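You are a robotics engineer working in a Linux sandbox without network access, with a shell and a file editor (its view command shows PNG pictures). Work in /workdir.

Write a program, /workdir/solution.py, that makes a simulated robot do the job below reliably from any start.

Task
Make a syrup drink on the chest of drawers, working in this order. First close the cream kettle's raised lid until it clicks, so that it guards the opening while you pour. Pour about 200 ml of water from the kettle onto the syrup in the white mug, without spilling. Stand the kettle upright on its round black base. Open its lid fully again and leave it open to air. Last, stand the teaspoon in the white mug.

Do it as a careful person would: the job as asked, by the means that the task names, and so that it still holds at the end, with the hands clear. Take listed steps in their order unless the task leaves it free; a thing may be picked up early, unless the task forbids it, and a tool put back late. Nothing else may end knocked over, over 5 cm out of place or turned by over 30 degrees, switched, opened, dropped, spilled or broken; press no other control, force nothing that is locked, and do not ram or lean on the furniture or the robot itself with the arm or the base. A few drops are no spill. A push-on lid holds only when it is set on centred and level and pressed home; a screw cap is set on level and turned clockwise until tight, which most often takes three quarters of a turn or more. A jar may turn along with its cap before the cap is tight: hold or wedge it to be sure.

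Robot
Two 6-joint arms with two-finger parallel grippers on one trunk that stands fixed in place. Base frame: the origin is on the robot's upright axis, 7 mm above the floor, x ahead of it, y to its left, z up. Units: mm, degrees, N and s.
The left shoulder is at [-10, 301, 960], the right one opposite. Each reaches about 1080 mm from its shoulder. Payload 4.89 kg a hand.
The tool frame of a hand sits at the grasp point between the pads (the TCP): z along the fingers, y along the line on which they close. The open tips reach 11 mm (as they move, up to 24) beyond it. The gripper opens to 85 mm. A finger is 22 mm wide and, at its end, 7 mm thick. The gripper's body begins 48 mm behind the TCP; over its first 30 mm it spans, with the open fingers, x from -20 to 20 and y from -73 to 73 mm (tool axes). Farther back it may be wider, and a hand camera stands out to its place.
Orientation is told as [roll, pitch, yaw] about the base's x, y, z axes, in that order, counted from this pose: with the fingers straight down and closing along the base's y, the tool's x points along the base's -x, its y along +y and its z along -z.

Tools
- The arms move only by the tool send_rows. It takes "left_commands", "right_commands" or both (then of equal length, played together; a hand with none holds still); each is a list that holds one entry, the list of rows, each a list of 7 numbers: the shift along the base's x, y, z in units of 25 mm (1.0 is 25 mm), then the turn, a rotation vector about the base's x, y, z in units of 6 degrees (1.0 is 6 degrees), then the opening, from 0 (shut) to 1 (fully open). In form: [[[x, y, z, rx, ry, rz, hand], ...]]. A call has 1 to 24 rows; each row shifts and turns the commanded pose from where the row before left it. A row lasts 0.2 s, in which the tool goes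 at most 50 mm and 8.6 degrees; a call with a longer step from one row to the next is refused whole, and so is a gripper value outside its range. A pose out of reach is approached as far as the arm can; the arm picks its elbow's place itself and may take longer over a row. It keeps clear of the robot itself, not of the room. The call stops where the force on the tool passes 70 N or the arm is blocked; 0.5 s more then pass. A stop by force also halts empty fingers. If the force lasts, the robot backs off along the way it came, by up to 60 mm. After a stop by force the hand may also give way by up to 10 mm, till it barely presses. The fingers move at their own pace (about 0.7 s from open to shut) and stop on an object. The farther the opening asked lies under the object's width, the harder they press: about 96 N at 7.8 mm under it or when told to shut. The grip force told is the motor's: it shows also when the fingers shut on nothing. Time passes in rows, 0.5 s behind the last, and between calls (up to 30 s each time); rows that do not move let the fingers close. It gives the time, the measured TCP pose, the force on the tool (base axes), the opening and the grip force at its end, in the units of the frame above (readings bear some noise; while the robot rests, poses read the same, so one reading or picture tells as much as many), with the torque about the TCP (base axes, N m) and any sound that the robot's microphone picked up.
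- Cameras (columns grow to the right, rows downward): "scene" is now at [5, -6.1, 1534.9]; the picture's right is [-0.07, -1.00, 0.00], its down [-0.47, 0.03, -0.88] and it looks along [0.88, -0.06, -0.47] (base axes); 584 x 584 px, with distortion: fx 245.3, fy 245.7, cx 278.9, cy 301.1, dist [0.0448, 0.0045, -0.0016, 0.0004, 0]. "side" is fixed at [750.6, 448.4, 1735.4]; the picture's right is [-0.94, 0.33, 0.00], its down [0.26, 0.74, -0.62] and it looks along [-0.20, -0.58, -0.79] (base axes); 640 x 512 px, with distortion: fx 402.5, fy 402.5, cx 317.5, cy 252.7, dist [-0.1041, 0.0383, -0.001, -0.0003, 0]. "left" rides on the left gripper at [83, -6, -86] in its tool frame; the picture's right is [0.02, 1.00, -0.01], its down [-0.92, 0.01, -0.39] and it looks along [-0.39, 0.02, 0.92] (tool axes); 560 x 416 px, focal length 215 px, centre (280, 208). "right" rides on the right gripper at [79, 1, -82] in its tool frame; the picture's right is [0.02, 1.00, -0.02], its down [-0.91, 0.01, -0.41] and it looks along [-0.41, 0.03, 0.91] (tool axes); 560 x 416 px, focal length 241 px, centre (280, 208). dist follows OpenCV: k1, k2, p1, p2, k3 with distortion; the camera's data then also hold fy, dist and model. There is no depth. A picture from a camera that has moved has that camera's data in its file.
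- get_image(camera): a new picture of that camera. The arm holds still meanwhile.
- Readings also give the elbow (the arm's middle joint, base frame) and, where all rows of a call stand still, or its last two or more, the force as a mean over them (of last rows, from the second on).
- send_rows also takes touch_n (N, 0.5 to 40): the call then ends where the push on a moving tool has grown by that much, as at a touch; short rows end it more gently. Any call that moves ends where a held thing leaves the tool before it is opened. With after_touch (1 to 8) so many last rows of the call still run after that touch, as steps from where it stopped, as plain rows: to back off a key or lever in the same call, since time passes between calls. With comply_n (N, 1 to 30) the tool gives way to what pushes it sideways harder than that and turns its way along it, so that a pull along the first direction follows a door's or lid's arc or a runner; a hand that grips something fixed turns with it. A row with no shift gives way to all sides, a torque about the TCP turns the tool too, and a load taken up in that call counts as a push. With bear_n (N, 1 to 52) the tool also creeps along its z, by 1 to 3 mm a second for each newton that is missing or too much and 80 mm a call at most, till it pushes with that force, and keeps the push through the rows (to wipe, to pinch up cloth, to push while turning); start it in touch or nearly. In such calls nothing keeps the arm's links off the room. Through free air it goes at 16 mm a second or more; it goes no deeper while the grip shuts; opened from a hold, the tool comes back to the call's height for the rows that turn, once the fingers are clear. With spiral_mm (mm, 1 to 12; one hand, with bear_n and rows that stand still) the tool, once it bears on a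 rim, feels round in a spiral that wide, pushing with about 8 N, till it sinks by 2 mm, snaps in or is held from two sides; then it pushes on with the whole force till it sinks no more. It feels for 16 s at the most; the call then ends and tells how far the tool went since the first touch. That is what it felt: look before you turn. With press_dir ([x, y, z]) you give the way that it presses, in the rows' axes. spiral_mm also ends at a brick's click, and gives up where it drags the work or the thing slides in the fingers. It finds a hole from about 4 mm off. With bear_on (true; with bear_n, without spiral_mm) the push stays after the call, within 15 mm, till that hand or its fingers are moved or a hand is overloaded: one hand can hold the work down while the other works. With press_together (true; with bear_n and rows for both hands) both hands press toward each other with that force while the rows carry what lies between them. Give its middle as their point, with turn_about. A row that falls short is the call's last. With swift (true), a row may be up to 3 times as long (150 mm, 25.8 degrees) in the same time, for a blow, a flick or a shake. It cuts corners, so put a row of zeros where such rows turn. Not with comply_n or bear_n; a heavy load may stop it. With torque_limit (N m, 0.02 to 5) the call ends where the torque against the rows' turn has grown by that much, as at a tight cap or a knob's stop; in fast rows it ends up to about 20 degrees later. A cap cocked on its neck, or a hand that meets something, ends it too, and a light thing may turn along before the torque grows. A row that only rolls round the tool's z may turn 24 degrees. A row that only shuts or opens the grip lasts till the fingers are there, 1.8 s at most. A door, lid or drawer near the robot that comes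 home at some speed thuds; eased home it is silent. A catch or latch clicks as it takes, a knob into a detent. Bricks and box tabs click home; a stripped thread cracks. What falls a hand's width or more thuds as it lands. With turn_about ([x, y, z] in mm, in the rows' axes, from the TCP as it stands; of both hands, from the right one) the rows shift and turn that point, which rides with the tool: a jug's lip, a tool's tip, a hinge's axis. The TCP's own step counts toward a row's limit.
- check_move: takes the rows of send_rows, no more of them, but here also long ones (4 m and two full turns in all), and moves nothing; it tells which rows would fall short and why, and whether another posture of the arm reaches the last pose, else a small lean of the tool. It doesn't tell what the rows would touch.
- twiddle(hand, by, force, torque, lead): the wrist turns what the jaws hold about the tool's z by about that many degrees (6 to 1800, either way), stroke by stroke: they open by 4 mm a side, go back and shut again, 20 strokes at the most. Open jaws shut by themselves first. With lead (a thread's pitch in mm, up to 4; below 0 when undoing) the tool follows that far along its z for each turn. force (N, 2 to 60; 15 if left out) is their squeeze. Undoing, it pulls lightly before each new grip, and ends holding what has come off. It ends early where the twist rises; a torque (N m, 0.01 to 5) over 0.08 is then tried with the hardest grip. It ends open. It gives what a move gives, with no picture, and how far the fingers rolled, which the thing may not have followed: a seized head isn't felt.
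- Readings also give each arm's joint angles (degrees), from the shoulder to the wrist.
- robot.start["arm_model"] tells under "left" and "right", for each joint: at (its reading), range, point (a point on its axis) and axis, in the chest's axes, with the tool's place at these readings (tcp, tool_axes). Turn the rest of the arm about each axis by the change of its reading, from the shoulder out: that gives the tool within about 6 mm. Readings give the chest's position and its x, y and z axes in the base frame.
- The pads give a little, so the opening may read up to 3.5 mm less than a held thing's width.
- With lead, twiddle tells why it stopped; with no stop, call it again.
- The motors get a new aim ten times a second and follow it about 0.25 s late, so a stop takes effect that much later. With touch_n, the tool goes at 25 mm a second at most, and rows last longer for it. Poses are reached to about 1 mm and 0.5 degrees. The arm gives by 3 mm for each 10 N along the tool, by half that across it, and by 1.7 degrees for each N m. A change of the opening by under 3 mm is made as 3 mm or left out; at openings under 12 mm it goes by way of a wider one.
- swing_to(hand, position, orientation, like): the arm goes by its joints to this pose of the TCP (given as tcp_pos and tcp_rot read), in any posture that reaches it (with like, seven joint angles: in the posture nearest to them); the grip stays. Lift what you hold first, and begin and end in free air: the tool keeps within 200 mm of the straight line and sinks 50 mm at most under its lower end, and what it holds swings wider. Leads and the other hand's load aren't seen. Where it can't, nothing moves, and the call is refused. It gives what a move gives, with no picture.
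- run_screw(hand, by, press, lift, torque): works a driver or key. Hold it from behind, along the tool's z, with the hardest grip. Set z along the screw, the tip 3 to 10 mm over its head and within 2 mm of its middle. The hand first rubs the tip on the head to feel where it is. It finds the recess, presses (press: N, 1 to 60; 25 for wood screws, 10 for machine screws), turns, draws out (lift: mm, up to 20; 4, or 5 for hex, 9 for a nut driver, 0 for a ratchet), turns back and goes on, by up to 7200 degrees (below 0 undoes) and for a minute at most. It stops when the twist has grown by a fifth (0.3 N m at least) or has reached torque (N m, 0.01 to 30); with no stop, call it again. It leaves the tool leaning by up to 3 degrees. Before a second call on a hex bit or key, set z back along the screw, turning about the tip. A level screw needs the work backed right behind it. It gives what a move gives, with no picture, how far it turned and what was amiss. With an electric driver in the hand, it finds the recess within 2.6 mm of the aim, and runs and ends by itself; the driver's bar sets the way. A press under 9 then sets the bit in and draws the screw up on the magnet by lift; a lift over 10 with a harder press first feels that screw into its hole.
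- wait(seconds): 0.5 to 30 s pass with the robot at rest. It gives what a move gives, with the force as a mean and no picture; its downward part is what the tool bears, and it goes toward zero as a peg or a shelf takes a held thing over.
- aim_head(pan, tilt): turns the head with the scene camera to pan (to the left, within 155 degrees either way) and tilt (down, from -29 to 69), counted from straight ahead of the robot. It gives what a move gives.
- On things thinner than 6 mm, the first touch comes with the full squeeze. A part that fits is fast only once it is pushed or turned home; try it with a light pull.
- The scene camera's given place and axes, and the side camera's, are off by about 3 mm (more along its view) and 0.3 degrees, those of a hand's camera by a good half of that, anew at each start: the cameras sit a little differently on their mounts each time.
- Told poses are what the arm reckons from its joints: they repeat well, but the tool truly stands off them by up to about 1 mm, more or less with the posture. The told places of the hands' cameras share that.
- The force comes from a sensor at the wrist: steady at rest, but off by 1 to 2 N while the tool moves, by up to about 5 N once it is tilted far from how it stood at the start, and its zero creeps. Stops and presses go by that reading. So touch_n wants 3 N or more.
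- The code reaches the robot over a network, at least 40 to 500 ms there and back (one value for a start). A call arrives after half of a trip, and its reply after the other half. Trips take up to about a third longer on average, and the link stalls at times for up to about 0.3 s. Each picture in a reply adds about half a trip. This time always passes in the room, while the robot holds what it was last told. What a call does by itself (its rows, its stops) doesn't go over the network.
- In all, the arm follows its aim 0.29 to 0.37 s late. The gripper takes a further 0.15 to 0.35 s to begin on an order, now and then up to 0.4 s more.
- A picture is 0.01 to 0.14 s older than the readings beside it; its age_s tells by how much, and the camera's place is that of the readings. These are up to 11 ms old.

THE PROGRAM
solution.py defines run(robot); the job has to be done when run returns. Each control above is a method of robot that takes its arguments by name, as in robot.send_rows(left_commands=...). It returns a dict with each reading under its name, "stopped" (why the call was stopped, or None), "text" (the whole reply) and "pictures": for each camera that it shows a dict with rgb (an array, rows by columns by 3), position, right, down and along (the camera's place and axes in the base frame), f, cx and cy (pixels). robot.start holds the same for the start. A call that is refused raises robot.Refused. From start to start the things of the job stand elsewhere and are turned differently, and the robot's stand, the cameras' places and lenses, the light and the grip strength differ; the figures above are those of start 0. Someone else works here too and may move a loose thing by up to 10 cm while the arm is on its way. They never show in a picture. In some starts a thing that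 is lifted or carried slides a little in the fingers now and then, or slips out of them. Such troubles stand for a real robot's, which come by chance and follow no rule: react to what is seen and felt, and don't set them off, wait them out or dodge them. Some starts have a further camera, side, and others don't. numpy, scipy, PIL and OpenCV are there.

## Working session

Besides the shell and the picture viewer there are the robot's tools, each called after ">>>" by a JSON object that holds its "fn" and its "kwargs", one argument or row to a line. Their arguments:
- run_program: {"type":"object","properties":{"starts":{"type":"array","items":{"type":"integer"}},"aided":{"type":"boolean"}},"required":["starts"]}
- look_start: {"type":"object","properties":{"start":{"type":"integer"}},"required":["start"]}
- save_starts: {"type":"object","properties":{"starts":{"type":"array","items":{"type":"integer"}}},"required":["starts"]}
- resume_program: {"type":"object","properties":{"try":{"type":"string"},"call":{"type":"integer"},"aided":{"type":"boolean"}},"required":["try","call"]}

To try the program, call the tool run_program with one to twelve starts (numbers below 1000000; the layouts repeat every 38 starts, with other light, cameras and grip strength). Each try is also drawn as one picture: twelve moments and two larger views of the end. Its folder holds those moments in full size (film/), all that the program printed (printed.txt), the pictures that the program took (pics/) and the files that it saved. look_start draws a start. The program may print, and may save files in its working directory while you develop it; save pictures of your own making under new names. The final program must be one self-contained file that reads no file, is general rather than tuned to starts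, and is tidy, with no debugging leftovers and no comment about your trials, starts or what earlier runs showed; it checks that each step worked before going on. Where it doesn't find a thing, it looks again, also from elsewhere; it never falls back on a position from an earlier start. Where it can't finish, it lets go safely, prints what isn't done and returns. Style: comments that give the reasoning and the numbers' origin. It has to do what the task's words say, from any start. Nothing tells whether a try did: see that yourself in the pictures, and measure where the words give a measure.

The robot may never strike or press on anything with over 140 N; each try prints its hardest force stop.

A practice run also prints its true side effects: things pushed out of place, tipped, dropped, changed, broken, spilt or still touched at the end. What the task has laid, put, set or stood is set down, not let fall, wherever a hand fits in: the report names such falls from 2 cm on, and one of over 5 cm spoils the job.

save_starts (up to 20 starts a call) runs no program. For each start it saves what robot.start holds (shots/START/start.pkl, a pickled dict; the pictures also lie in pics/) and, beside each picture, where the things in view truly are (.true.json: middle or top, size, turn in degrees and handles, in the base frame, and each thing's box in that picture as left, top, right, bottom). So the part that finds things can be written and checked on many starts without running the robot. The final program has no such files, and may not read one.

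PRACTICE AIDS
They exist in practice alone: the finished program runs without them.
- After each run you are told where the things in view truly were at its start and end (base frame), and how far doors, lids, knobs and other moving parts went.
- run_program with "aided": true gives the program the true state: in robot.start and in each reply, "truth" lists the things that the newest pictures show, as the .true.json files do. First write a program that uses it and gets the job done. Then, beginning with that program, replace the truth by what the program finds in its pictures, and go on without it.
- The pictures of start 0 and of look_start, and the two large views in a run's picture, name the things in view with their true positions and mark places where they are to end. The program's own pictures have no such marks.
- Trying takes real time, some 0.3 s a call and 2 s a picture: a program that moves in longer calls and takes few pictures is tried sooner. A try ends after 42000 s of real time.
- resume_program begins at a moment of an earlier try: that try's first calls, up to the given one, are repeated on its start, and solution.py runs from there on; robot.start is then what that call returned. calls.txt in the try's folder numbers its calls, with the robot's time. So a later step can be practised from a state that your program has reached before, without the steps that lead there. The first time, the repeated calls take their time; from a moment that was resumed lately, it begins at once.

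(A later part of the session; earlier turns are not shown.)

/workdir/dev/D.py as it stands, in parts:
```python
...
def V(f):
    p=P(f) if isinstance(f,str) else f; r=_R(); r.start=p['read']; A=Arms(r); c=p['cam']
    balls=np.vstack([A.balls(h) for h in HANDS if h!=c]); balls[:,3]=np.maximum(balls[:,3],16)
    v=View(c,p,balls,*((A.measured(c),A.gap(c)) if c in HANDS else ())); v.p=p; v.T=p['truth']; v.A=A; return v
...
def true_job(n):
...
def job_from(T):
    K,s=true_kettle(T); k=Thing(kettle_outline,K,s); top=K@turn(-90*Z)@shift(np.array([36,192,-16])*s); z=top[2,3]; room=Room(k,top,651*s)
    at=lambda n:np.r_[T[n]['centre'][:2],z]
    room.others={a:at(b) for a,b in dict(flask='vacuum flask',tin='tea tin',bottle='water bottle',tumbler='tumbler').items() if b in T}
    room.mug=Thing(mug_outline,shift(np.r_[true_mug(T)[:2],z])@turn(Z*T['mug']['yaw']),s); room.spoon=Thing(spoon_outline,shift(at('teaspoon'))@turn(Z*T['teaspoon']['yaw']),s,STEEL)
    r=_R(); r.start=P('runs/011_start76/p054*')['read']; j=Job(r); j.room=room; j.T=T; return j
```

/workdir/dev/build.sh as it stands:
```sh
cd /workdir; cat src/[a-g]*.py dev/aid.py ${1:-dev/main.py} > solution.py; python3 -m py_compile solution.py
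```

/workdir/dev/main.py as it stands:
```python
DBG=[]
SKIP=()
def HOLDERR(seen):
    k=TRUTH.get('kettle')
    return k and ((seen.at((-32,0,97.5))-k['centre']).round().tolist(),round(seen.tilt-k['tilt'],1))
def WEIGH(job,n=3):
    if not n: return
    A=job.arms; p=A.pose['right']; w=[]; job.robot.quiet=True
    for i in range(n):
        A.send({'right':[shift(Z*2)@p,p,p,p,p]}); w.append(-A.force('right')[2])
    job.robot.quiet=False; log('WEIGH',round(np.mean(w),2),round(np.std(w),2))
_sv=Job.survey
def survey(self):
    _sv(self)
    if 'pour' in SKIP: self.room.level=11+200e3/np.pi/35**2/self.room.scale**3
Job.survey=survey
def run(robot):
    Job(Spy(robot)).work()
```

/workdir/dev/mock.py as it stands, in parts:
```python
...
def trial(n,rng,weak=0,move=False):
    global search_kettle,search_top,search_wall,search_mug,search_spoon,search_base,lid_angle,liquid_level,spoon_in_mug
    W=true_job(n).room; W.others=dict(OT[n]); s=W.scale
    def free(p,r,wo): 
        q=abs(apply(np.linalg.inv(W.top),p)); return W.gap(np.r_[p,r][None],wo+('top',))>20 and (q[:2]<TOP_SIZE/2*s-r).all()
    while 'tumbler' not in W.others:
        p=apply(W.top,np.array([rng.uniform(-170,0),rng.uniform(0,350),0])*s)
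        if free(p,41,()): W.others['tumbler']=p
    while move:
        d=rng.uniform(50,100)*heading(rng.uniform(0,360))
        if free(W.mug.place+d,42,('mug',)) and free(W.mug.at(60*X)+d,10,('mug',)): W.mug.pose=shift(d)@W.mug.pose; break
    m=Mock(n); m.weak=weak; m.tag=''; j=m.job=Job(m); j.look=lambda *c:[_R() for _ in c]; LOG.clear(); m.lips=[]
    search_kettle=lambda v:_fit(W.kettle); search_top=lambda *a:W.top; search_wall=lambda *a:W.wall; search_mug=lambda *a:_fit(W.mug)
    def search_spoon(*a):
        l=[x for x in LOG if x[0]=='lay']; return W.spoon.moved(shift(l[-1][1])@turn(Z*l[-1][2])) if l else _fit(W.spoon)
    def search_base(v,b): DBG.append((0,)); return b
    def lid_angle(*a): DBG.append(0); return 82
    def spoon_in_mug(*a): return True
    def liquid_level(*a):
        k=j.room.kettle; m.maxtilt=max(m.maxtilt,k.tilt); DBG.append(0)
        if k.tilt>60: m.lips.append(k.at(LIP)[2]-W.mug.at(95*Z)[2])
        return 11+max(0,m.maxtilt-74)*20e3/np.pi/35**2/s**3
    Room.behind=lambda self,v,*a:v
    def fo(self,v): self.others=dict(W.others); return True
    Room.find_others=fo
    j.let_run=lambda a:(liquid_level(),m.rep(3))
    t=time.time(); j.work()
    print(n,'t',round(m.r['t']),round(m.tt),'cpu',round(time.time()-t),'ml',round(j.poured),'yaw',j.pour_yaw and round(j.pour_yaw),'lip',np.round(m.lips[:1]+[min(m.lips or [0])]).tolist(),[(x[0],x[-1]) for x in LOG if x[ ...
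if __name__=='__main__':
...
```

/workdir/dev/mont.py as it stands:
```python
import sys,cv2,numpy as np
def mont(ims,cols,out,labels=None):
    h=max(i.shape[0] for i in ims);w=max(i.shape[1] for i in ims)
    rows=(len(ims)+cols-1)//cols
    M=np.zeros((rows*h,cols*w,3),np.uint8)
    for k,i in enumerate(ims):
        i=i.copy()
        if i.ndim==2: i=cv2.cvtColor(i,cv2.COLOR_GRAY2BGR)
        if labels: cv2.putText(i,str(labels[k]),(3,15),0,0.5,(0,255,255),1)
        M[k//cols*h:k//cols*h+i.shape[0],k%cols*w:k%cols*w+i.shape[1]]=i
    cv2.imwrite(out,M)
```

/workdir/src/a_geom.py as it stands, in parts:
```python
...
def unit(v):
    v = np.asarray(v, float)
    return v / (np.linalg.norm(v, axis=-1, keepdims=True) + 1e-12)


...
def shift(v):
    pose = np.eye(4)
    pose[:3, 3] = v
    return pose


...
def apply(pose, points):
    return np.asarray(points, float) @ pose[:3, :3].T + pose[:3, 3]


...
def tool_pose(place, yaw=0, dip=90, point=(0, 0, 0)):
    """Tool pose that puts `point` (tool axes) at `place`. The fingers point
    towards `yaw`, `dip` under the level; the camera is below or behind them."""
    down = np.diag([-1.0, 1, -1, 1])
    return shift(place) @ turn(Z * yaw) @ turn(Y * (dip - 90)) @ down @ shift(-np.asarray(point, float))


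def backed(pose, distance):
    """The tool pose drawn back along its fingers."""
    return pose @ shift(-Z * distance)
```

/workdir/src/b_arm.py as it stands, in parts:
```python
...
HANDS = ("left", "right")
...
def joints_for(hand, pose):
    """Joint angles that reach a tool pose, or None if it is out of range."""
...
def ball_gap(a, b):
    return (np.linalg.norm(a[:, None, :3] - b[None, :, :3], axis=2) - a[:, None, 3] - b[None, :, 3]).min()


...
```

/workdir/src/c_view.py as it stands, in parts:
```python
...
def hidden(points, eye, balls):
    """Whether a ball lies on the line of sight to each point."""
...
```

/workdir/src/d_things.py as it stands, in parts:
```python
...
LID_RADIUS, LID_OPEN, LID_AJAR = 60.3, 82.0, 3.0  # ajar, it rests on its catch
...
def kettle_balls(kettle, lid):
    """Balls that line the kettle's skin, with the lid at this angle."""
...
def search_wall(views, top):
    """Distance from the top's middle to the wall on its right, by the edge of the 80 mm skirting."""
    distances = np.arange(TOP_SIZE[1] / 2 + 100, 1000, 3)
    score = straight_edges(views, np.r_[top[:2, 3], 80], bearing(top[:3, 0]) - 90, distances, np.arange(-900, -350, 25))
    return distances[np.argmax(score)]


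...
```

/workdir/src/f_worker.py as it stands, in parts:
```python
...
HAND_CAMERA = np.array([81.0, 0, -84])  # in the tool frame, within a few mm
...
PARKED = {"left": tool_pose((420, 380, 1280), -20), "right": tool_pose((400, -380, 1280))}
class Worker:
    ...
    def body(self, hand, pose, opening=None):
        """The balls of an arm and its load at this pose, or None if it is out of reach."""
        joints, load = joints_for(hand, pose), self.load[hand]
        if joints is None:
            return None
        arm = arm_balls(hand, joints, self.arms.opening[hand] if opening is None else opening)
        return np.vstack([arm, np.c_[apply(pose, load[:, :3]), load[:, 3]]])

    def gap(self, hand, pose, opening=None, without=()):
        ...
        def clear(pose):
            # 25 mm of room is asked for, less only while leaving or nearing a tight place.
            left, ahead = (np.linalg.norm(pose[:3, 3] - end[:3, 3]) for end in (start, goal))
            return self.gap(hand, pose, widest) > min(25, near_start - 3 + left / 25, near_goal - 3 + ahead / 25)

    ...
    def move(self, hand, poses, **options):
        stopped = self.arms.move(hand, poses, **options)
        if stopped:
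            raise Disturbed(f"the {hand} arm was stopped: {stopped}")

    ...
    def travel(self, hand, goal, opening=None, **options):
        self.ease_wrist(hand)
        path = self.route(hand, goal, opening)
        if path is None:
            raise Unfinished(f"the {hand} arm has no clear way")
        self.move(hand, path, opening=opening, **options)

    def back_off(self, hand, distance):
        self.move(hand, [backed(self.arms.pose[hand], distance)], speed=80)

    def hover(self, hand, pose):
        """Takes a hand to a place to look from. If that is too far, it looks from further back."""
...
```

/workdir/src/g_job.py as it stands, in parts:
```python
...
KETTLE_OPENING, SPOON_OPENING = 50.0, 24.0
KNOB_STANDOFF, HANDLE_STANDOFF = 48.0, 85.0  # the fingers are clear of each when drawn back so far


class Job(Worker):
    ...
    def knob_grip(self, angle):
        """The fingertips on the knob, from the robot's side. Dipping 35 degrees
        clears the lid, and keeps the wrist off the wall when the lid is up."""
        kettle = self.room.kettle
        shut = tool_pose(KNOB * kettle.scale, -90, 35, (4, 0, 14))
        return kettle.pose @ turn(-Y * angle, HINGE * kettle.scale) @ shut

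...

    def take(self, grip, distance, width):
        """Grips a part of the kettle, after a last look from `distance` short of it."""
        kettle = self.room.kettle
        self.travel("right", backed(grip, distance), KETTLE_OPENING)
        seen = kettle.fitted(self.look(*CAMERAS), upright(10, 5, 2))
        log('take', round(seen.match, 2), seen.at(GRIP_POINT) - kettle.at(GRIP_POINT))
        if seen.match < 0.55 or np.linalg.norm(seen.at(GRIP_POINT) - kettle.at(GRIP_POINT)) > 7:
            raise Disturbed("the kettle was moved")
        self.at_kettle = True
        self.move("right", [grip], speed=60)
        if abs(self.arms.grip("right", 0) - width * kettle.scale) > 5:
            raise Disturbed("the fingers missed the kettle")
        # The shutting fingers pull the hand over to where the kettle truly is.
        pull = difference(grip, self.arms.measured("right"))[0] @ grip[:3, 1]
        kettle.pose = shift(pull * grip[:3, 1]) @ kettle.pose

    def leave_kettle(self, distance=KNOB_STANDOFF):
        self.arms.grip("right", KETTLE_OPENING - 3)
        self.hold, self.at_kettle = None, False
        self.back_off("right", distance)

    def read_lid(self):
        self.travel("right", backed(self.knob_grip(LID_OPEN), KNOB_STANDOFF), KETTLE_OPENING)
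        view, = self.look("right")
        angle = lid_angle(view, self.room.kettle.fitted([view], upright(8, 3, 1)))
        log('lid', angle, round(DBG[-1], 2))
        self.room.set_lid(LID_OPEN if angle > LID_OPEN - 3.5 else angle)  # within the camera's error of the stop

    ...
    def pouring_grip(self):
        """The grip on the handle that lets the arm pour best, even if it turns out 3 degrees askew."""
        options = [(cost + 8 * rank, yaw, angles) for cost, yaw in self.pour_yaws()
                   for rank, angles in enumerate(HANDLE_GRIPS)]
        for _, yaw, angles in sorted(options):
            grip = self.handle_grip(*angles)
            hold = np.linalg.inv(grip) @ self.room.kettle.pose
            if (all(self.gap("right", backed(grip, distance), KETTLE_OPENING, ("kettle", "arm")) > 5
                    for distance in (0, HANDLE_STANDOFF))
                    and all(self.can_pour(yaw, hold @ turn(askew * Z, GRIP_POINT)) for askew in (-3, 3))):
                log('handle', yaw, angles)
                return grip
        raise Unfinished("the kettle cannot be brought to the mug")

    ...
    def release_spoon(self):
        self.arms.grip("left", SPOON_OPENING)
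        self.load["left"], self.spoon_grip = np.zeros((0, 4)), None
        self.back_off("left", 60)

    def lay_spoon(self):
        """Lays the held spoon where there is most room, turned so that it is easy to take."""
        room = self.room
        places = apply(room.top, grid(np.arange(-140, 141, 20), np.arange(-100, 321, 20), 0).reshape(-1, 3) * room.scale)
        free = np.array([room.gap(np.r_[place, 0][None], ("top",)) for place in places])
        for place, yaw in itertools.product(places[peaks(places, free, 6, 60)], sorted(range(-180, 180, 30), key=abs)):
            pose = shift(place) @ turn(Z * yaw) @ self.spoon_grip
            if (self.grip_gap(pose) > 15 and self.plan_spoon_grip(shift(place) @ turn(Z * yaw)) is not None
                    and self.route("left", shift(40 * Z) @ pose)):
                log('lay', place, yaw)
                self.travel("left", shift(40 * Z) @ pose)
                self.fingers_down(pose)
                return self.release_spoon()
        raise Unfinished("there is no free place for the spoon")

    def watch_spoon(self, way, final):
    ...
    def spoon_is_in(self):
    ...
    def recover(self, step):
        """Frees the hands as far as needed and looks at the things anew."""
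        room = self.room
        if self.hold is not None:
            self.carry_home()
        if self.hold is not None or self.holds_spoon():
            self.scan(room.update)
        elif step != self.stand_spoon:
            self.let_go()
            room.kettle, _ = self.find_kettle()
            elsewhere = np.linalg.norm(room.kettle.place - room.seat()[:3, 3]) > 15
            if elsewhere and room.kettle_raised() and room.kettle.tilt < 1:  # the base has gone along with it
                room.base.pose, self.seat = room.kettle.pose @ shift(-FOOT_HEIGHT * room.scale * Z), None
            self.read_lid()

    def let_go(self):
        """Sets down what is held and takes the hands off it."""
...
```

```bash
cd /workdir && cat > /tmp/c.py <<'E'
exec(open('/workdir/dev/D.py').read())
for n in (16,14,7,5):
    j=true_job(n); r=j.room
    for a in (0,40,82,84.5):
      for d in (0,48):
        p=backed(j.knob_grip(a),d); b=j.body('right',p,50); q=apply(np.linalg.inv(r.top),b[:,:3])
        w=r.wall+q[:,1]-b[:,3]; u=q[:,2]-b[:,3]
        print(n,round(r.scale,2),a,d,'wall',w.min().round(),w.argmin()-len(b),'top',u.min().round(),u.argmin()-len(b),joints_for('right',p))
for d in sorted(glob.glob('/workdir/runs/01[67]_*'))[:14]:
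    v=V(d+'/p005*'); v2=V(d+'/p016*'); j=job_from(v2.T); print(d[-3:],round(j.room.scale,2),round(search_wall([v],j.room.top)-j.room.wall))
E
python3 /tmp/c.py
```

```text
16 0.98 0 0 wall 165.0 -38 top 200.0 -42 [ 17.5  29.4 100.3 183.6 103.4   9.6]
16 0.98 0 48 wall 157.0 -38 top 228.0 -42 [ 18.7  23.3 105.1 182.1 104.4  10.4]
16 0.98 40 0 wall 115.0 -38 top 233.0 -11 [  4.1  25.3 107.5 195.1  71.1  36. ]
16 0.98 40 48 wall 108.0 -38 top 254.0 -11 [  2.2  18.5 113.9 194.3  69.4  35.1]
16 0.98 82 0 wall 28.0 -17 top 140.0 -11 [ -8.   36.5 107.7 227.9  46.5  79.1]
16 0.98 82 48 wall 3.0 -17 top 144.0 -11 [-12.1  32.5 115.2 230.8  42.3  78.4]
16 0.98 84.5 0 wall 24.0 -17 top 133.0 -11 [ -8.4  37.6 107.3 230.5  45.8  82.4]
16 0.98 84.5 48 wall -2.0 -17 top 136.0 -11 [-12.7  33.8 114.7 233.8  41.6  81.9]
14 0.98 0 0 wall 177.0 -38 top 200.0 -42 [ 15.8  29.6  97.6 181.5 101.3   8. ]
14 0.98 0 48 wall 170.0 -38 top 228.0 -42 [ 16.8  23.4 102.6 180.1 102.1   8.6]
14 0.98 40 0 wall 129.0 -38 top 233.0 -11 [  2.7  25.9 104.  191.8  69.   34.8]
14 0.98 40 48 wall 116.0 -17 top 255.0 -11 [  0.7  19.1 110.3 191.   67.2  33.8]
14 0.98 82 0 wall 29.0 -17 top 140.0 -11 [ -8.9  37.  103.6 224.1  44.6  78.8]
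14 0.98 82 48 wall 4.0 -17 top 144.0 -11 [-13.   32.8 111.  226.8  40.5  78.1]
14 0.98 84.5 0 wall 24.0 -17 top 133.0 -11 [ -9.3  38.1 103.2 226.7  43.9  82.2]
14 0.98 84.5 48 wall -1.0 -17 top 136.0 -11 [-13.5  34.2 110.5 229.8  39.8  81.7]
7 0.98 0 0 wall 173.0 -38 top 202.0 -42 [ 17.1  30.5  97.5 182.  102.3   8.8]
7 0.98 0 48 wall 165.0 -38 top 229.0 -42 [ 18.2  24.3 102.5 180.7 103.2   9.4]
7 0.98 40 0 wall 123.0 -38 top 234.0 -11 [  4.   26.5 104.3 193.   70.1  35.5]
7 0.98 40 48 wall 117.0 -38 top 256.0 -11 [  2.1  19.8 110.7 192.3  68.4  34.5]
7 0.98 82 0 wall 30.0 -17 top 142.0 -11 [ -7.6  37.5 104.2 225.3  45.8  79. ]
7 0.98 82 48 wall 5.0 -17 top 145.0 -11 [-11.7  33.4 111.6 228.1  41.8  78.3]
7 0.98 84.5 0 wall 25.0 -17 top 135.0 -11 [ -8.1  38.6 103.7 227.8  45.1  82.3]
7 0.98 84.5 48 wall -0.0 -17 top 137.0 -11 [-12.2  34.7 111.1 231.   41.1  81.9]
5 1.01 0 0 wall 220.0 -38 top 209.0 -42 [  3.6  10.7 118.3 183.6  97.9   5.5]
5 1.01 0 48 wall 212.0 -38 top 237.0 -42 [  4.5   3.6 121.6 179.7  98.6   6.1]
5 1.01 40 0 wall 155.0 -17 top 245.0 -11 [-14.2   6.1 123.3 189.4  61.2  30.1]
5 1.01 40 48 wall 142.0 -17 top 268.0 -11 [-17.9  -2.2 127.9 184.6  58.   27.9]
5 1.01 82 0 wall 53.0 -17 top 151.0 -11 [-29.3  20.7 123.9 226.   32.3  76.1]
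5 1.01 82 48 wall 36.0 -17 top 155.0 -11 [-35.7  16.1 130.1 225.7  25.9  73.9]
5 1.01 84.5 0 wall 48.0 -17 top 144.0 -11 [-29.8  22.1 123.4 229.5  31.4  80.3]
5 1.01 84.5 48 wall 30.0 -17 top 146.0 -11 [-36.3  18.  129.6 230.1  25.   78.7]
157 1.01 7
158 1.0 1
161 1.0 -2
162 1.03 1
164 0.98 4
166 0.98 4
167 1.0 7
168 0.98 1
169 0.97 -11
170 1.02 -5
172 1.0 4
210 1.0 4
164 0.98 4
167 1.0 4
```

```bash
cd /workdir && python3 - <<'E'
s=open('src/g_job.py').read()
def R(a,b,n=1):
    global s
    assert s.count(a)==n,(a,s.count(a)); s=s.replace(a,b)
R('''KNOB_STANDOFF, HANDLE_STANDOFF = 48.0, 85.0  # the fingers are clear of each when drawn back so far
''','''# Shifts of the tool that take the fingers clear. The knob's is slanted: straight
# back from the raised lid, the arm would come within 10 mm of the wall.
KNOB_STANDOFF, HANDLE_STANDOFF = shift((17, 0, -45)), shift((0, 0, -85))
''')
R('''    def take(self, grip, distance, width):
        """Grips a part of the kettle, after a last look from `distance` short of it."""''','''    def take(self, grip, standoff, width):
        """Grips a part of the kettle, after a last look from just short of it."""''')
R('self.travel("right", backed(grip, distance), KETTLE_OPENING)','self.travel("right", grip @ standoff, KETTLE_OPENING)')
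R('def leave_kettle(self, distance=KNOB_STANDOFF):','def leave_kettle(self, standoff=KNOB_STANDOFF):')
R('self.back_off("right", distance)','self.move("right", [self.arms.pose["right"] @ standoff], speed=80)')
R('backed(self.knob_grip(LID_OPEN), KNOB_STANDOFF)','self.knob_grip(LID_OPEN) @ KNOB_STANDOFF')
R('''self.gap("right", backed(grip, distance), KETTLE_OPENING, ("kettle", "arm")) > 5
                    for distance in (0, HANDLE_STANDOFF))''','''self.gap("right", pose, KETTLE_OPENING, ("kettle", "arm")) > 5
                    for pose in (grip, grip @ HANDLE_STANDOFF))''')
R('self.back_off("left", 60)','self.move("left", [backed(self.arms.pose["left"], 60)], speed=80)')
open('src/g_job.py','w').write(s)
s=open('src/f_worker.py').read()
R('''    def back_off(self, hand, distance):
        self.move(hand, [backed(self.arms.pose[hand], distance)], speed=80)

''','')
open('src/f_worker.py','w').write(s)
s=open('dev/mock.py').read()
R('backed(j.knob_grip(a),48)','j.knob_grip(a)@KNOB_STANDOFF')
open('dev/mock.py','w').write(s)
E
cat > /tmp/c.py <<'E'
exec(open('/workdir/dev/D.py').read())
for n in (16,5):
    j=true_job(n); r=j.room
    for a,lid in ((0,0),(82,82),(84.5,82),(82,70),(70,70)):
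        out=[]
        for S in (np.eye(4),shift((8.5,0,-22.5)),KNOB_STANDOFF,shift(-48*Z)):
            p=j.knob_grip(a)@S; b=j.body('right',p,50); kb=kettle_balls(r.kettle,lid)
            out.append((round(ball_gap(b,kb)),round(j.gap('right',p,50,('kettle','arm')))))
        print(n,a,lid,out)
E
python3 /tmp/c.py; (for k in 0 1; do OMP_NUM_THREADS=1 python3 dev/mock.py "range($k,38,2)" 1 0 > /tmp/m$k.txt 2>&1 & done; wait); cat /tmp/m[0-1].txt | grep -v ^Poured | sed -e "s/('handle', (-90, 12)), //; s/ t .*lip/ /" | cut -c1-170
```

```text
16 0 0 [(-2, 159), (5, 162), (15, 159), (28, 157)]
16 82 82 [(-2, 28), (5, 22), (15, 17), (28, 3)]
16 84.5 82 [(-1, 24), (7, 18), (17, 13), (30, -2)]
16 82 70 [(5, 28), (14, 22), (23, 17), (37, 3)]
16 70 70 [(-2, 52), (5, 47), (15, 42), (28, 29)]
5 0 0 [(-1, 171), (5, 176), (16, 183), (28, 195)]
5 82 82 [(-1, 53), (5, 51), (16, 49), (28, 36)]
5 84.5 82 [(1, 48), (7, 45), (18, 43), (30, 30)]
5 82 70 [(6, 53), (15, 51), (25, 49), (38, 36)]
5 70 70 [(-1, 80), (5, 78), (16, 76), (28, 65)]
0  [16.0, 8.0] [('watch', 36), ('lay', -30), ('eye', (10, 0.25))] knob 19
2  [11.0, 7.0] [('watch', 35), ('eye', (11, 0.25))] knob 21
4  [16.0, 6.0] [('watch', 44), ('eye', (11, 0.21))] knob 37
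6  [10.0, 7.0] [('handle', (-80, 10)), ('watch', 45), ('eye', (1, 0.43))] knob 25
8  [16.0, 6.0] [('watch', 41), ('eye', (10, 0.24))] knob 40
10  [10.0, 6.0] [('watch', 40), ('eye', (10, 0.21))] knob 39
12  [16.0, 7.0] [('watch', 38), ('lay', -30), ('eye', (9, 0.19))] knob 16
14  [16.0, 7.0] [('watch', 42), ('lay', 0), ('eye', (9, 0.26))] knob 14
16  [16.0, 7.0] [('watch', 48), ('eye', (10, 0.31))] knob 13
18  [16.0, 6.0] [('watch', 37), ('eye', (10, 0.21))] knob 29
Not done: pour the water, stand the kettle on its base, open the lid, stand the spoon in the mug (the kettle cannot be brought to the mug).
20  [0] [] knob 24
22  [10.0, 6.0] [('watch', 35), ('eye', (2, 0.36))] knob 34
24  [16.0, 6.0] [('watch', 44), ('eye', (12, 0.12))] knob 39
26  [16.0, 6.0] [('watch', 38), ('eye', (8, 0.42))] knob 34
28  [10.0, 6.0] [('watch', 42), ('eye', (11, 0.22))] knob 30
30  [16.0, 7.0] [('watch', 46), ('eye', (8, 0.25))] knob 30
32  [16.0, 7.0] [('watch', 42), ('eye', (12, 0.18))] knob 23
34  [10.0, 7.0] [('watch', 47), ('eye', (9, 0.19))] knob 36
36  [10.0, 6.0] [('watch', 45), ('eye', (11, 0.21))] knob 34
1  [14.0, 6.0] [('watch', 40), ('eye', (10, 0.22))] knob 26
Not done: stand the spoon in the mug (the left arm has no clear way).
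Not done: take the hands clear (the left arm has no clear way).
3  [27.0, 7.0] [('watch', 44), ('eye', (7, 0.17))] knob 26
5  [16.0, 6.0] [('watch', 46), ('eye', (10, 0.19))] knob 43
7  [14.0, 7.0] [('watch', 42), ('eye', (6, 0.26))] knob 15
9  [16.0, 7.0] [('watch', 36), ('eye', (7, 0.32))] knob 22
11  [10.0, 6.0] [('watch', 38), ('lay', 0), ('eye', (6, 0.25))] knob 31
13  [16.0, 7.0] [('watch', 46), ('eye', (5, 0.17))] knob 35
15  [16.0, 7.0] [('watch', 45), ('eye', (6, 0.26))] knob 30
17  [16.0, 8.0] [('watch', 44), ('eye', (7, 0.28))] knob 14
19  [10.0, 6.0] [('watch', 36), ('lay', 0)] knob 31
21  [14.0, 7.0] [('watch', 42), ('eye', (10, 0.19))] knob 25
23  [11.0, 7.0] [('watch', 44), ('eye', (10, 0.17))] knob 20
25  [10.0, 7.0] [('watch', 40), ('eye', (12, 0.11))] knob 30
27  [16.0, 7.0] [('watch', 44), ('lay', -30), ('eye', (11, 0.22))] knob 25
29  [16.0, 7.0] [('watch', 47), ('eye', (11, 0.19))] knob 29
31  [16.0, 7.0] [('watch', 42), ('eye', (9, 0.28))] knob 23
33  [16.0, 6.0] [('watch', 37), ('eye', (11, 0.24))] knob 36
35  [10.0, 7.0] [('watch', 42), ('eye', (11, 0.14))] knob 26
37  [13.0, 6.0] [('watch', 39), ('eye', (5, 0.12))] knob 29
```

```bash
cd /workdir && cat > /tmp/c.py <<'E'
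__name__='x'
exec(open('/workdir/dev/mock.py').read())
_t=Worker.travel
def travel(self,hand,goal,opening=None,**k):
    try: return _t(self,hand,goal,opening,**k)
    except Unfinished:
        s=self.arms.pose[hand]; print('FAIL',s.round(2).tolist(),goal[:3,3],joints_for(hand,s),joints_for(hand,goal),[self.gap(hand,p,85) for p in (s,goal)],[self.gap(hand,p,85,('arm',)) for p in (s,goal)]); raise
Worker.travel=travel
_w=Job.watch_spoon
def ws(self,way,final):
    print('final',final[:3,2:].T,joints_for('left',final),self.room.mug.place)
    arms = [self.body("left", pose, SPOON_OPENING) for pose in [final, *way[::-3], backed(final, 60)]]
    for yaw, dip in itertools.product((20, 40, 60, 80), (50, 62, 74)):
        pose = tool_pose(self.room.mug.place, yaw, dip, HAND_CAMERA + (-130, 0, 560)); b=self.body('right',pose)
        print(yaw,dip,b is not None and (round(self.gap('right',pose)),round(ball_gap(b,np.vstack(arms)))),end='; ')
    _w(self,way,final)
Job.watch_spoon=ws
for n in (3,19): trial(n,np.random.default_rng(n+100),0,1)
E
python3 /tmp/c.py
```

```text
Poured 199 ml.
final [[ -0.8   0.   -0.5]
 [624.3 375.9 915.7]] [-6.7 50.3 54.8 47.3 95.7 -3.6] [623.  375.9 808. ]
20 50 (57, 47); 20 62 (-30, -49); 20 74 False; 40 50 (122, 92); 40 62 (43, 1); 40 74 (41, -12); 60 50 (166, 144); 60 62 (141, 76); 60 74 (112, 40); 80 50 (177, 209); 80 62 (230, 142); 80 74 False; FAIL [[-0.53, 0.0, -0.85, 675.13], [0.0, 1.0, 0.0, 375.88], [0.85, 0.0, -0.53, 944.52], [0.0, 0.0, 0.0, 1.0]] [ 623.   375.9 1138. ] [-6.3 59.3 33.5 35.  95.3 -3.4] [-9.2  7.6 82.6 90.2 90.  -9.2] [np.float64(31.390110430689138), np.float64(-3.65459451077119)] [np.float64(31.390110430689138), np.float64(200.6689988449826)]
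Not done: stand the spoon in the mug (the left arm has no clear way).
FAIL [[-0.53, 0.0, -0.85, 675.13], [0.0, 1.0, 0.0, 375.88], [0.85, 0.0, -0.53, 944.52], [0.0, 0.0, 0.0, 1.0]] [ 420.  380. 1280.] [-6.3 59.3 33.5 35.  95.3 -3.4] [-15.4 -16.9  83.6  66.7  90.  -35.4] [np.float64(31.390110430689138), np.float64(61.483652710497125)] [np.float64(31.390110430689138), np.float64(296.30841966453477)]
Not done: take the hands clear (the left arm has no clear way).
3 t 206 85 cpu 17 ml 199 yaw 147 lip [27.0, 7.0] [('handle', (-90, 12)), ('watch', 44), ('eye', (7, 0.17))] knob 26
Poured 198 ml.
final [[  0.7   0.4  -0.5]
 [888.2 157.5 932.3]] [ 19.   53.7  71.  171.1 129.8  31.3] [888.7 157.8 822.7]
20 50 (181, -40); 20 62 (191, -40); 20 74 False; 40 50 (88, 21); 40 62 (106, -23); 40 74 False; 60 50 (-7, 78); 60 62 (63, 39); 60 74 False; 80 50 (5, 174); 80 62 False; 80 74 False; 19 t 230 71 cpu 12 ml 198 yaw 97 lip [10.0, 6.0] [('handle', (-90, 12)), ('watch', 36), ('lay', 0)] knob 31
```

```bash
cd /workdir && python3 - <<'E'
s=open('src/g_job.py').read()
def R(a,b,n=1):
    global s
    assert s.count(a)==n,(a,s.count(a)); s=s.replace(a,b)
R('''        for yaw, dip in itertools.product((20, 40, 60, 80), (50, 62, 74)):
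            pose = tool_pose(room.mug.place, yaw, dip, HAND_CAMERA + (-130, 0, 560))  # in sight past the fingers
            if self.gap("right", pose) > 25 and ball_gap(self.body("right", pose), np.vstack(arms)) > 40:
                options.append((hidden(outline, apply(pose, HAND_CAMERA), screen).mean(), pose))
''','''        sight = unit((-0.23, 0, 1))  # well between the picture's edge and the fingers
        for yaw, dip, distance in itertools.product(range(20, 81, 15), (50, 62, 74), (450, 570, 690)):
            pose = tool_pose(room.mug.place, yaw, dip, HAND_CAMERA + distance * sight)
            if self.gap("right", pose) > 25 and ball_gap(self.body("right", pose), np.vstack(arms)) > 40:
                options.append((hidden(outline, apply(pose, HAND_CAMERA), screen).mean() + distance / 2000, pose))
''')
R('''        self.release_spoon()
        if not self.spoon_is_in():''','''        self.release_spoon()
        self.travel("right", PARKED["right"])
        if not self.spoon_is_in():''')
R('''        self.let_go()
        for hand in HANDS:
''','''        self.let_go()
        for hand in reversed(HANDS):
''')
open('src/g_job.py','w').write(s)
E
cat > dev/M.sh <<'E'
cd /workdir; (for k in 0 1; do OMP_NUM_THREADS=1 python3 dev/mock.py "range($k,38,2)" $1 $2 > /tmp/m$k.txt 2>&1 & done; wait); cat /tmp/m[0-1].txt | grep -v ^Poured | sed -e "s/('handle', (-90, 12)), //; s/ t .*lip/ /; s/knob.*//; s/'//g; s/\.0//g; s/[][(),]//g; s/watch//" | cut -c1-170 | tr '\n' '|'; echo
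E
sh dev/M.sh 1 0
```

```text
0  16 8  36 lay -30 eye 31 0.45 |2  11 7  35 eye 34 0.46 |4  16 6  44 eye 31 0.46 |6  10 7 handle -80 10  45 eye 7 0.72 |8  16 6  41 eye 31 0.46 |10  10 6  40 eye 35 0.43 |12  16 7  38 lay -30 eye 26 0.41 |14  16 7  42 lay 0 eye 29 0.47 |16  16 7  48 eye 27 0.52 |18  16 6  37 eye 30 0.42 |Not done: pour the water stand the kettle on its base open the lid stand the spoon in the mug the kettle cannot be brought to the mug.|20  0  |22  10 6  35 eye 9 0.66 |24  16 6  44 eye 38 0.36 |26  16 6  38 eye 20 0.63 |28  10 6  42 eye 34 0.45 |30  16 7  46 eye 24 0.49 |32  16 7  42 eye 38 0.41 |34  10 7  47 eye 30 0.45 |36  10 6  45 eye 36 0.43 |1  14 6  40 eye 33 0.46 |3  27 7  44 eye 22 0.38 |5  16 6  46 eye 30 0.46 |7  14 7  42 eye 17 0.55 |9  16 7  36 eye 18 0.49 |11  10 6  38 lay 0 eye 20 0.46 |13  16 7  46 eye 20 0.36 |15  16 7  45 eye 20 0.49 |17  16 8  44 eye 24 0.47 |19  10 6  36 lay 0 eye 7 0.74 |21  14 7  42 eye 34 0.43 |23  11 7  44 eye 34 0.38 |25  10 7  40 eye 41 0.36 |27  16 7  44 lay -30 eye 32 0.45 |29  16 7  47 eye 32 0.46 |31  16 7  42 eye 24 0.49 |33  16 6  37 eye 32 0.46 |35  10 7  42 eye 40 0.34 |37  13 6  39 eye 17 0.38 |
```

```bash
cd /workdir && sh dev/M.sh 0 1
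```

```text
0  16 8  44 lay 30 eye 19 0.73 |2  16 7  43 eye 37 0.46 |4  16 6  39 eye 33 0.38 |6  11 7  39 eye 37 0.35 |8  16 6  34 eye 36 0.41 |10  16 6  36 eye 35 0.45 |12  16 7  38 lay -30 eye 33 0.39 |14  16 7  38 lay 0 eye 17 0.52 |16  16 7  39 eye 29 0.45 |18  16 6  34 eye 42 0.36 |20  10 7 handle -70 10  41 eye 19 0.48 |22  16 6  37 eye 11 0.74 |24  16 6  39 eye 36 0.36 |26  16 6  40 eye 34 0.46 |28  16 6  38 eye 14 0.65 |30  10 7  41 eye 30 0.45 |32  13 7  38 eye 33 0.46 |34  14 7  42 eye 36 0.46 |36  16 6  39 eye 29 0.46 |1  16 6  37 eye 29 0.47 |3  32 7  41 eye 17 0.49 |5  16 6  41 eye 28 0.49 |7  16 7  38 eye 28 0.49 |9  16 7  34 eye 11 0.94 |11  10 6  35 lay 0 eye 13 0.47 |13  16 7  41 eye 32 0.47 |15  16 7  40 eye 21 0.56 |17  16 8  35 eye 15 0.74 |19  16 6  37 eye 33 0.42 |21  10 7  39 eye 33 0.45 |23  14 7  41 eye 22 0.47 |25  10 7  37 eye 35 0.43 |27  16 7  40 lay 0 eye 33 0.42 |29  14 7  41 eye 34 0.46 |31  16 7  35 eye 27 0.49 |33  16 6  36 eye 32 0.47 |35  16 7  39 eye 36 0.43 |37  16 6  36 eye 20 0.43 |
```

```bash
cd /workdir && sh dev/build.sh
```

```text
(no output)
```

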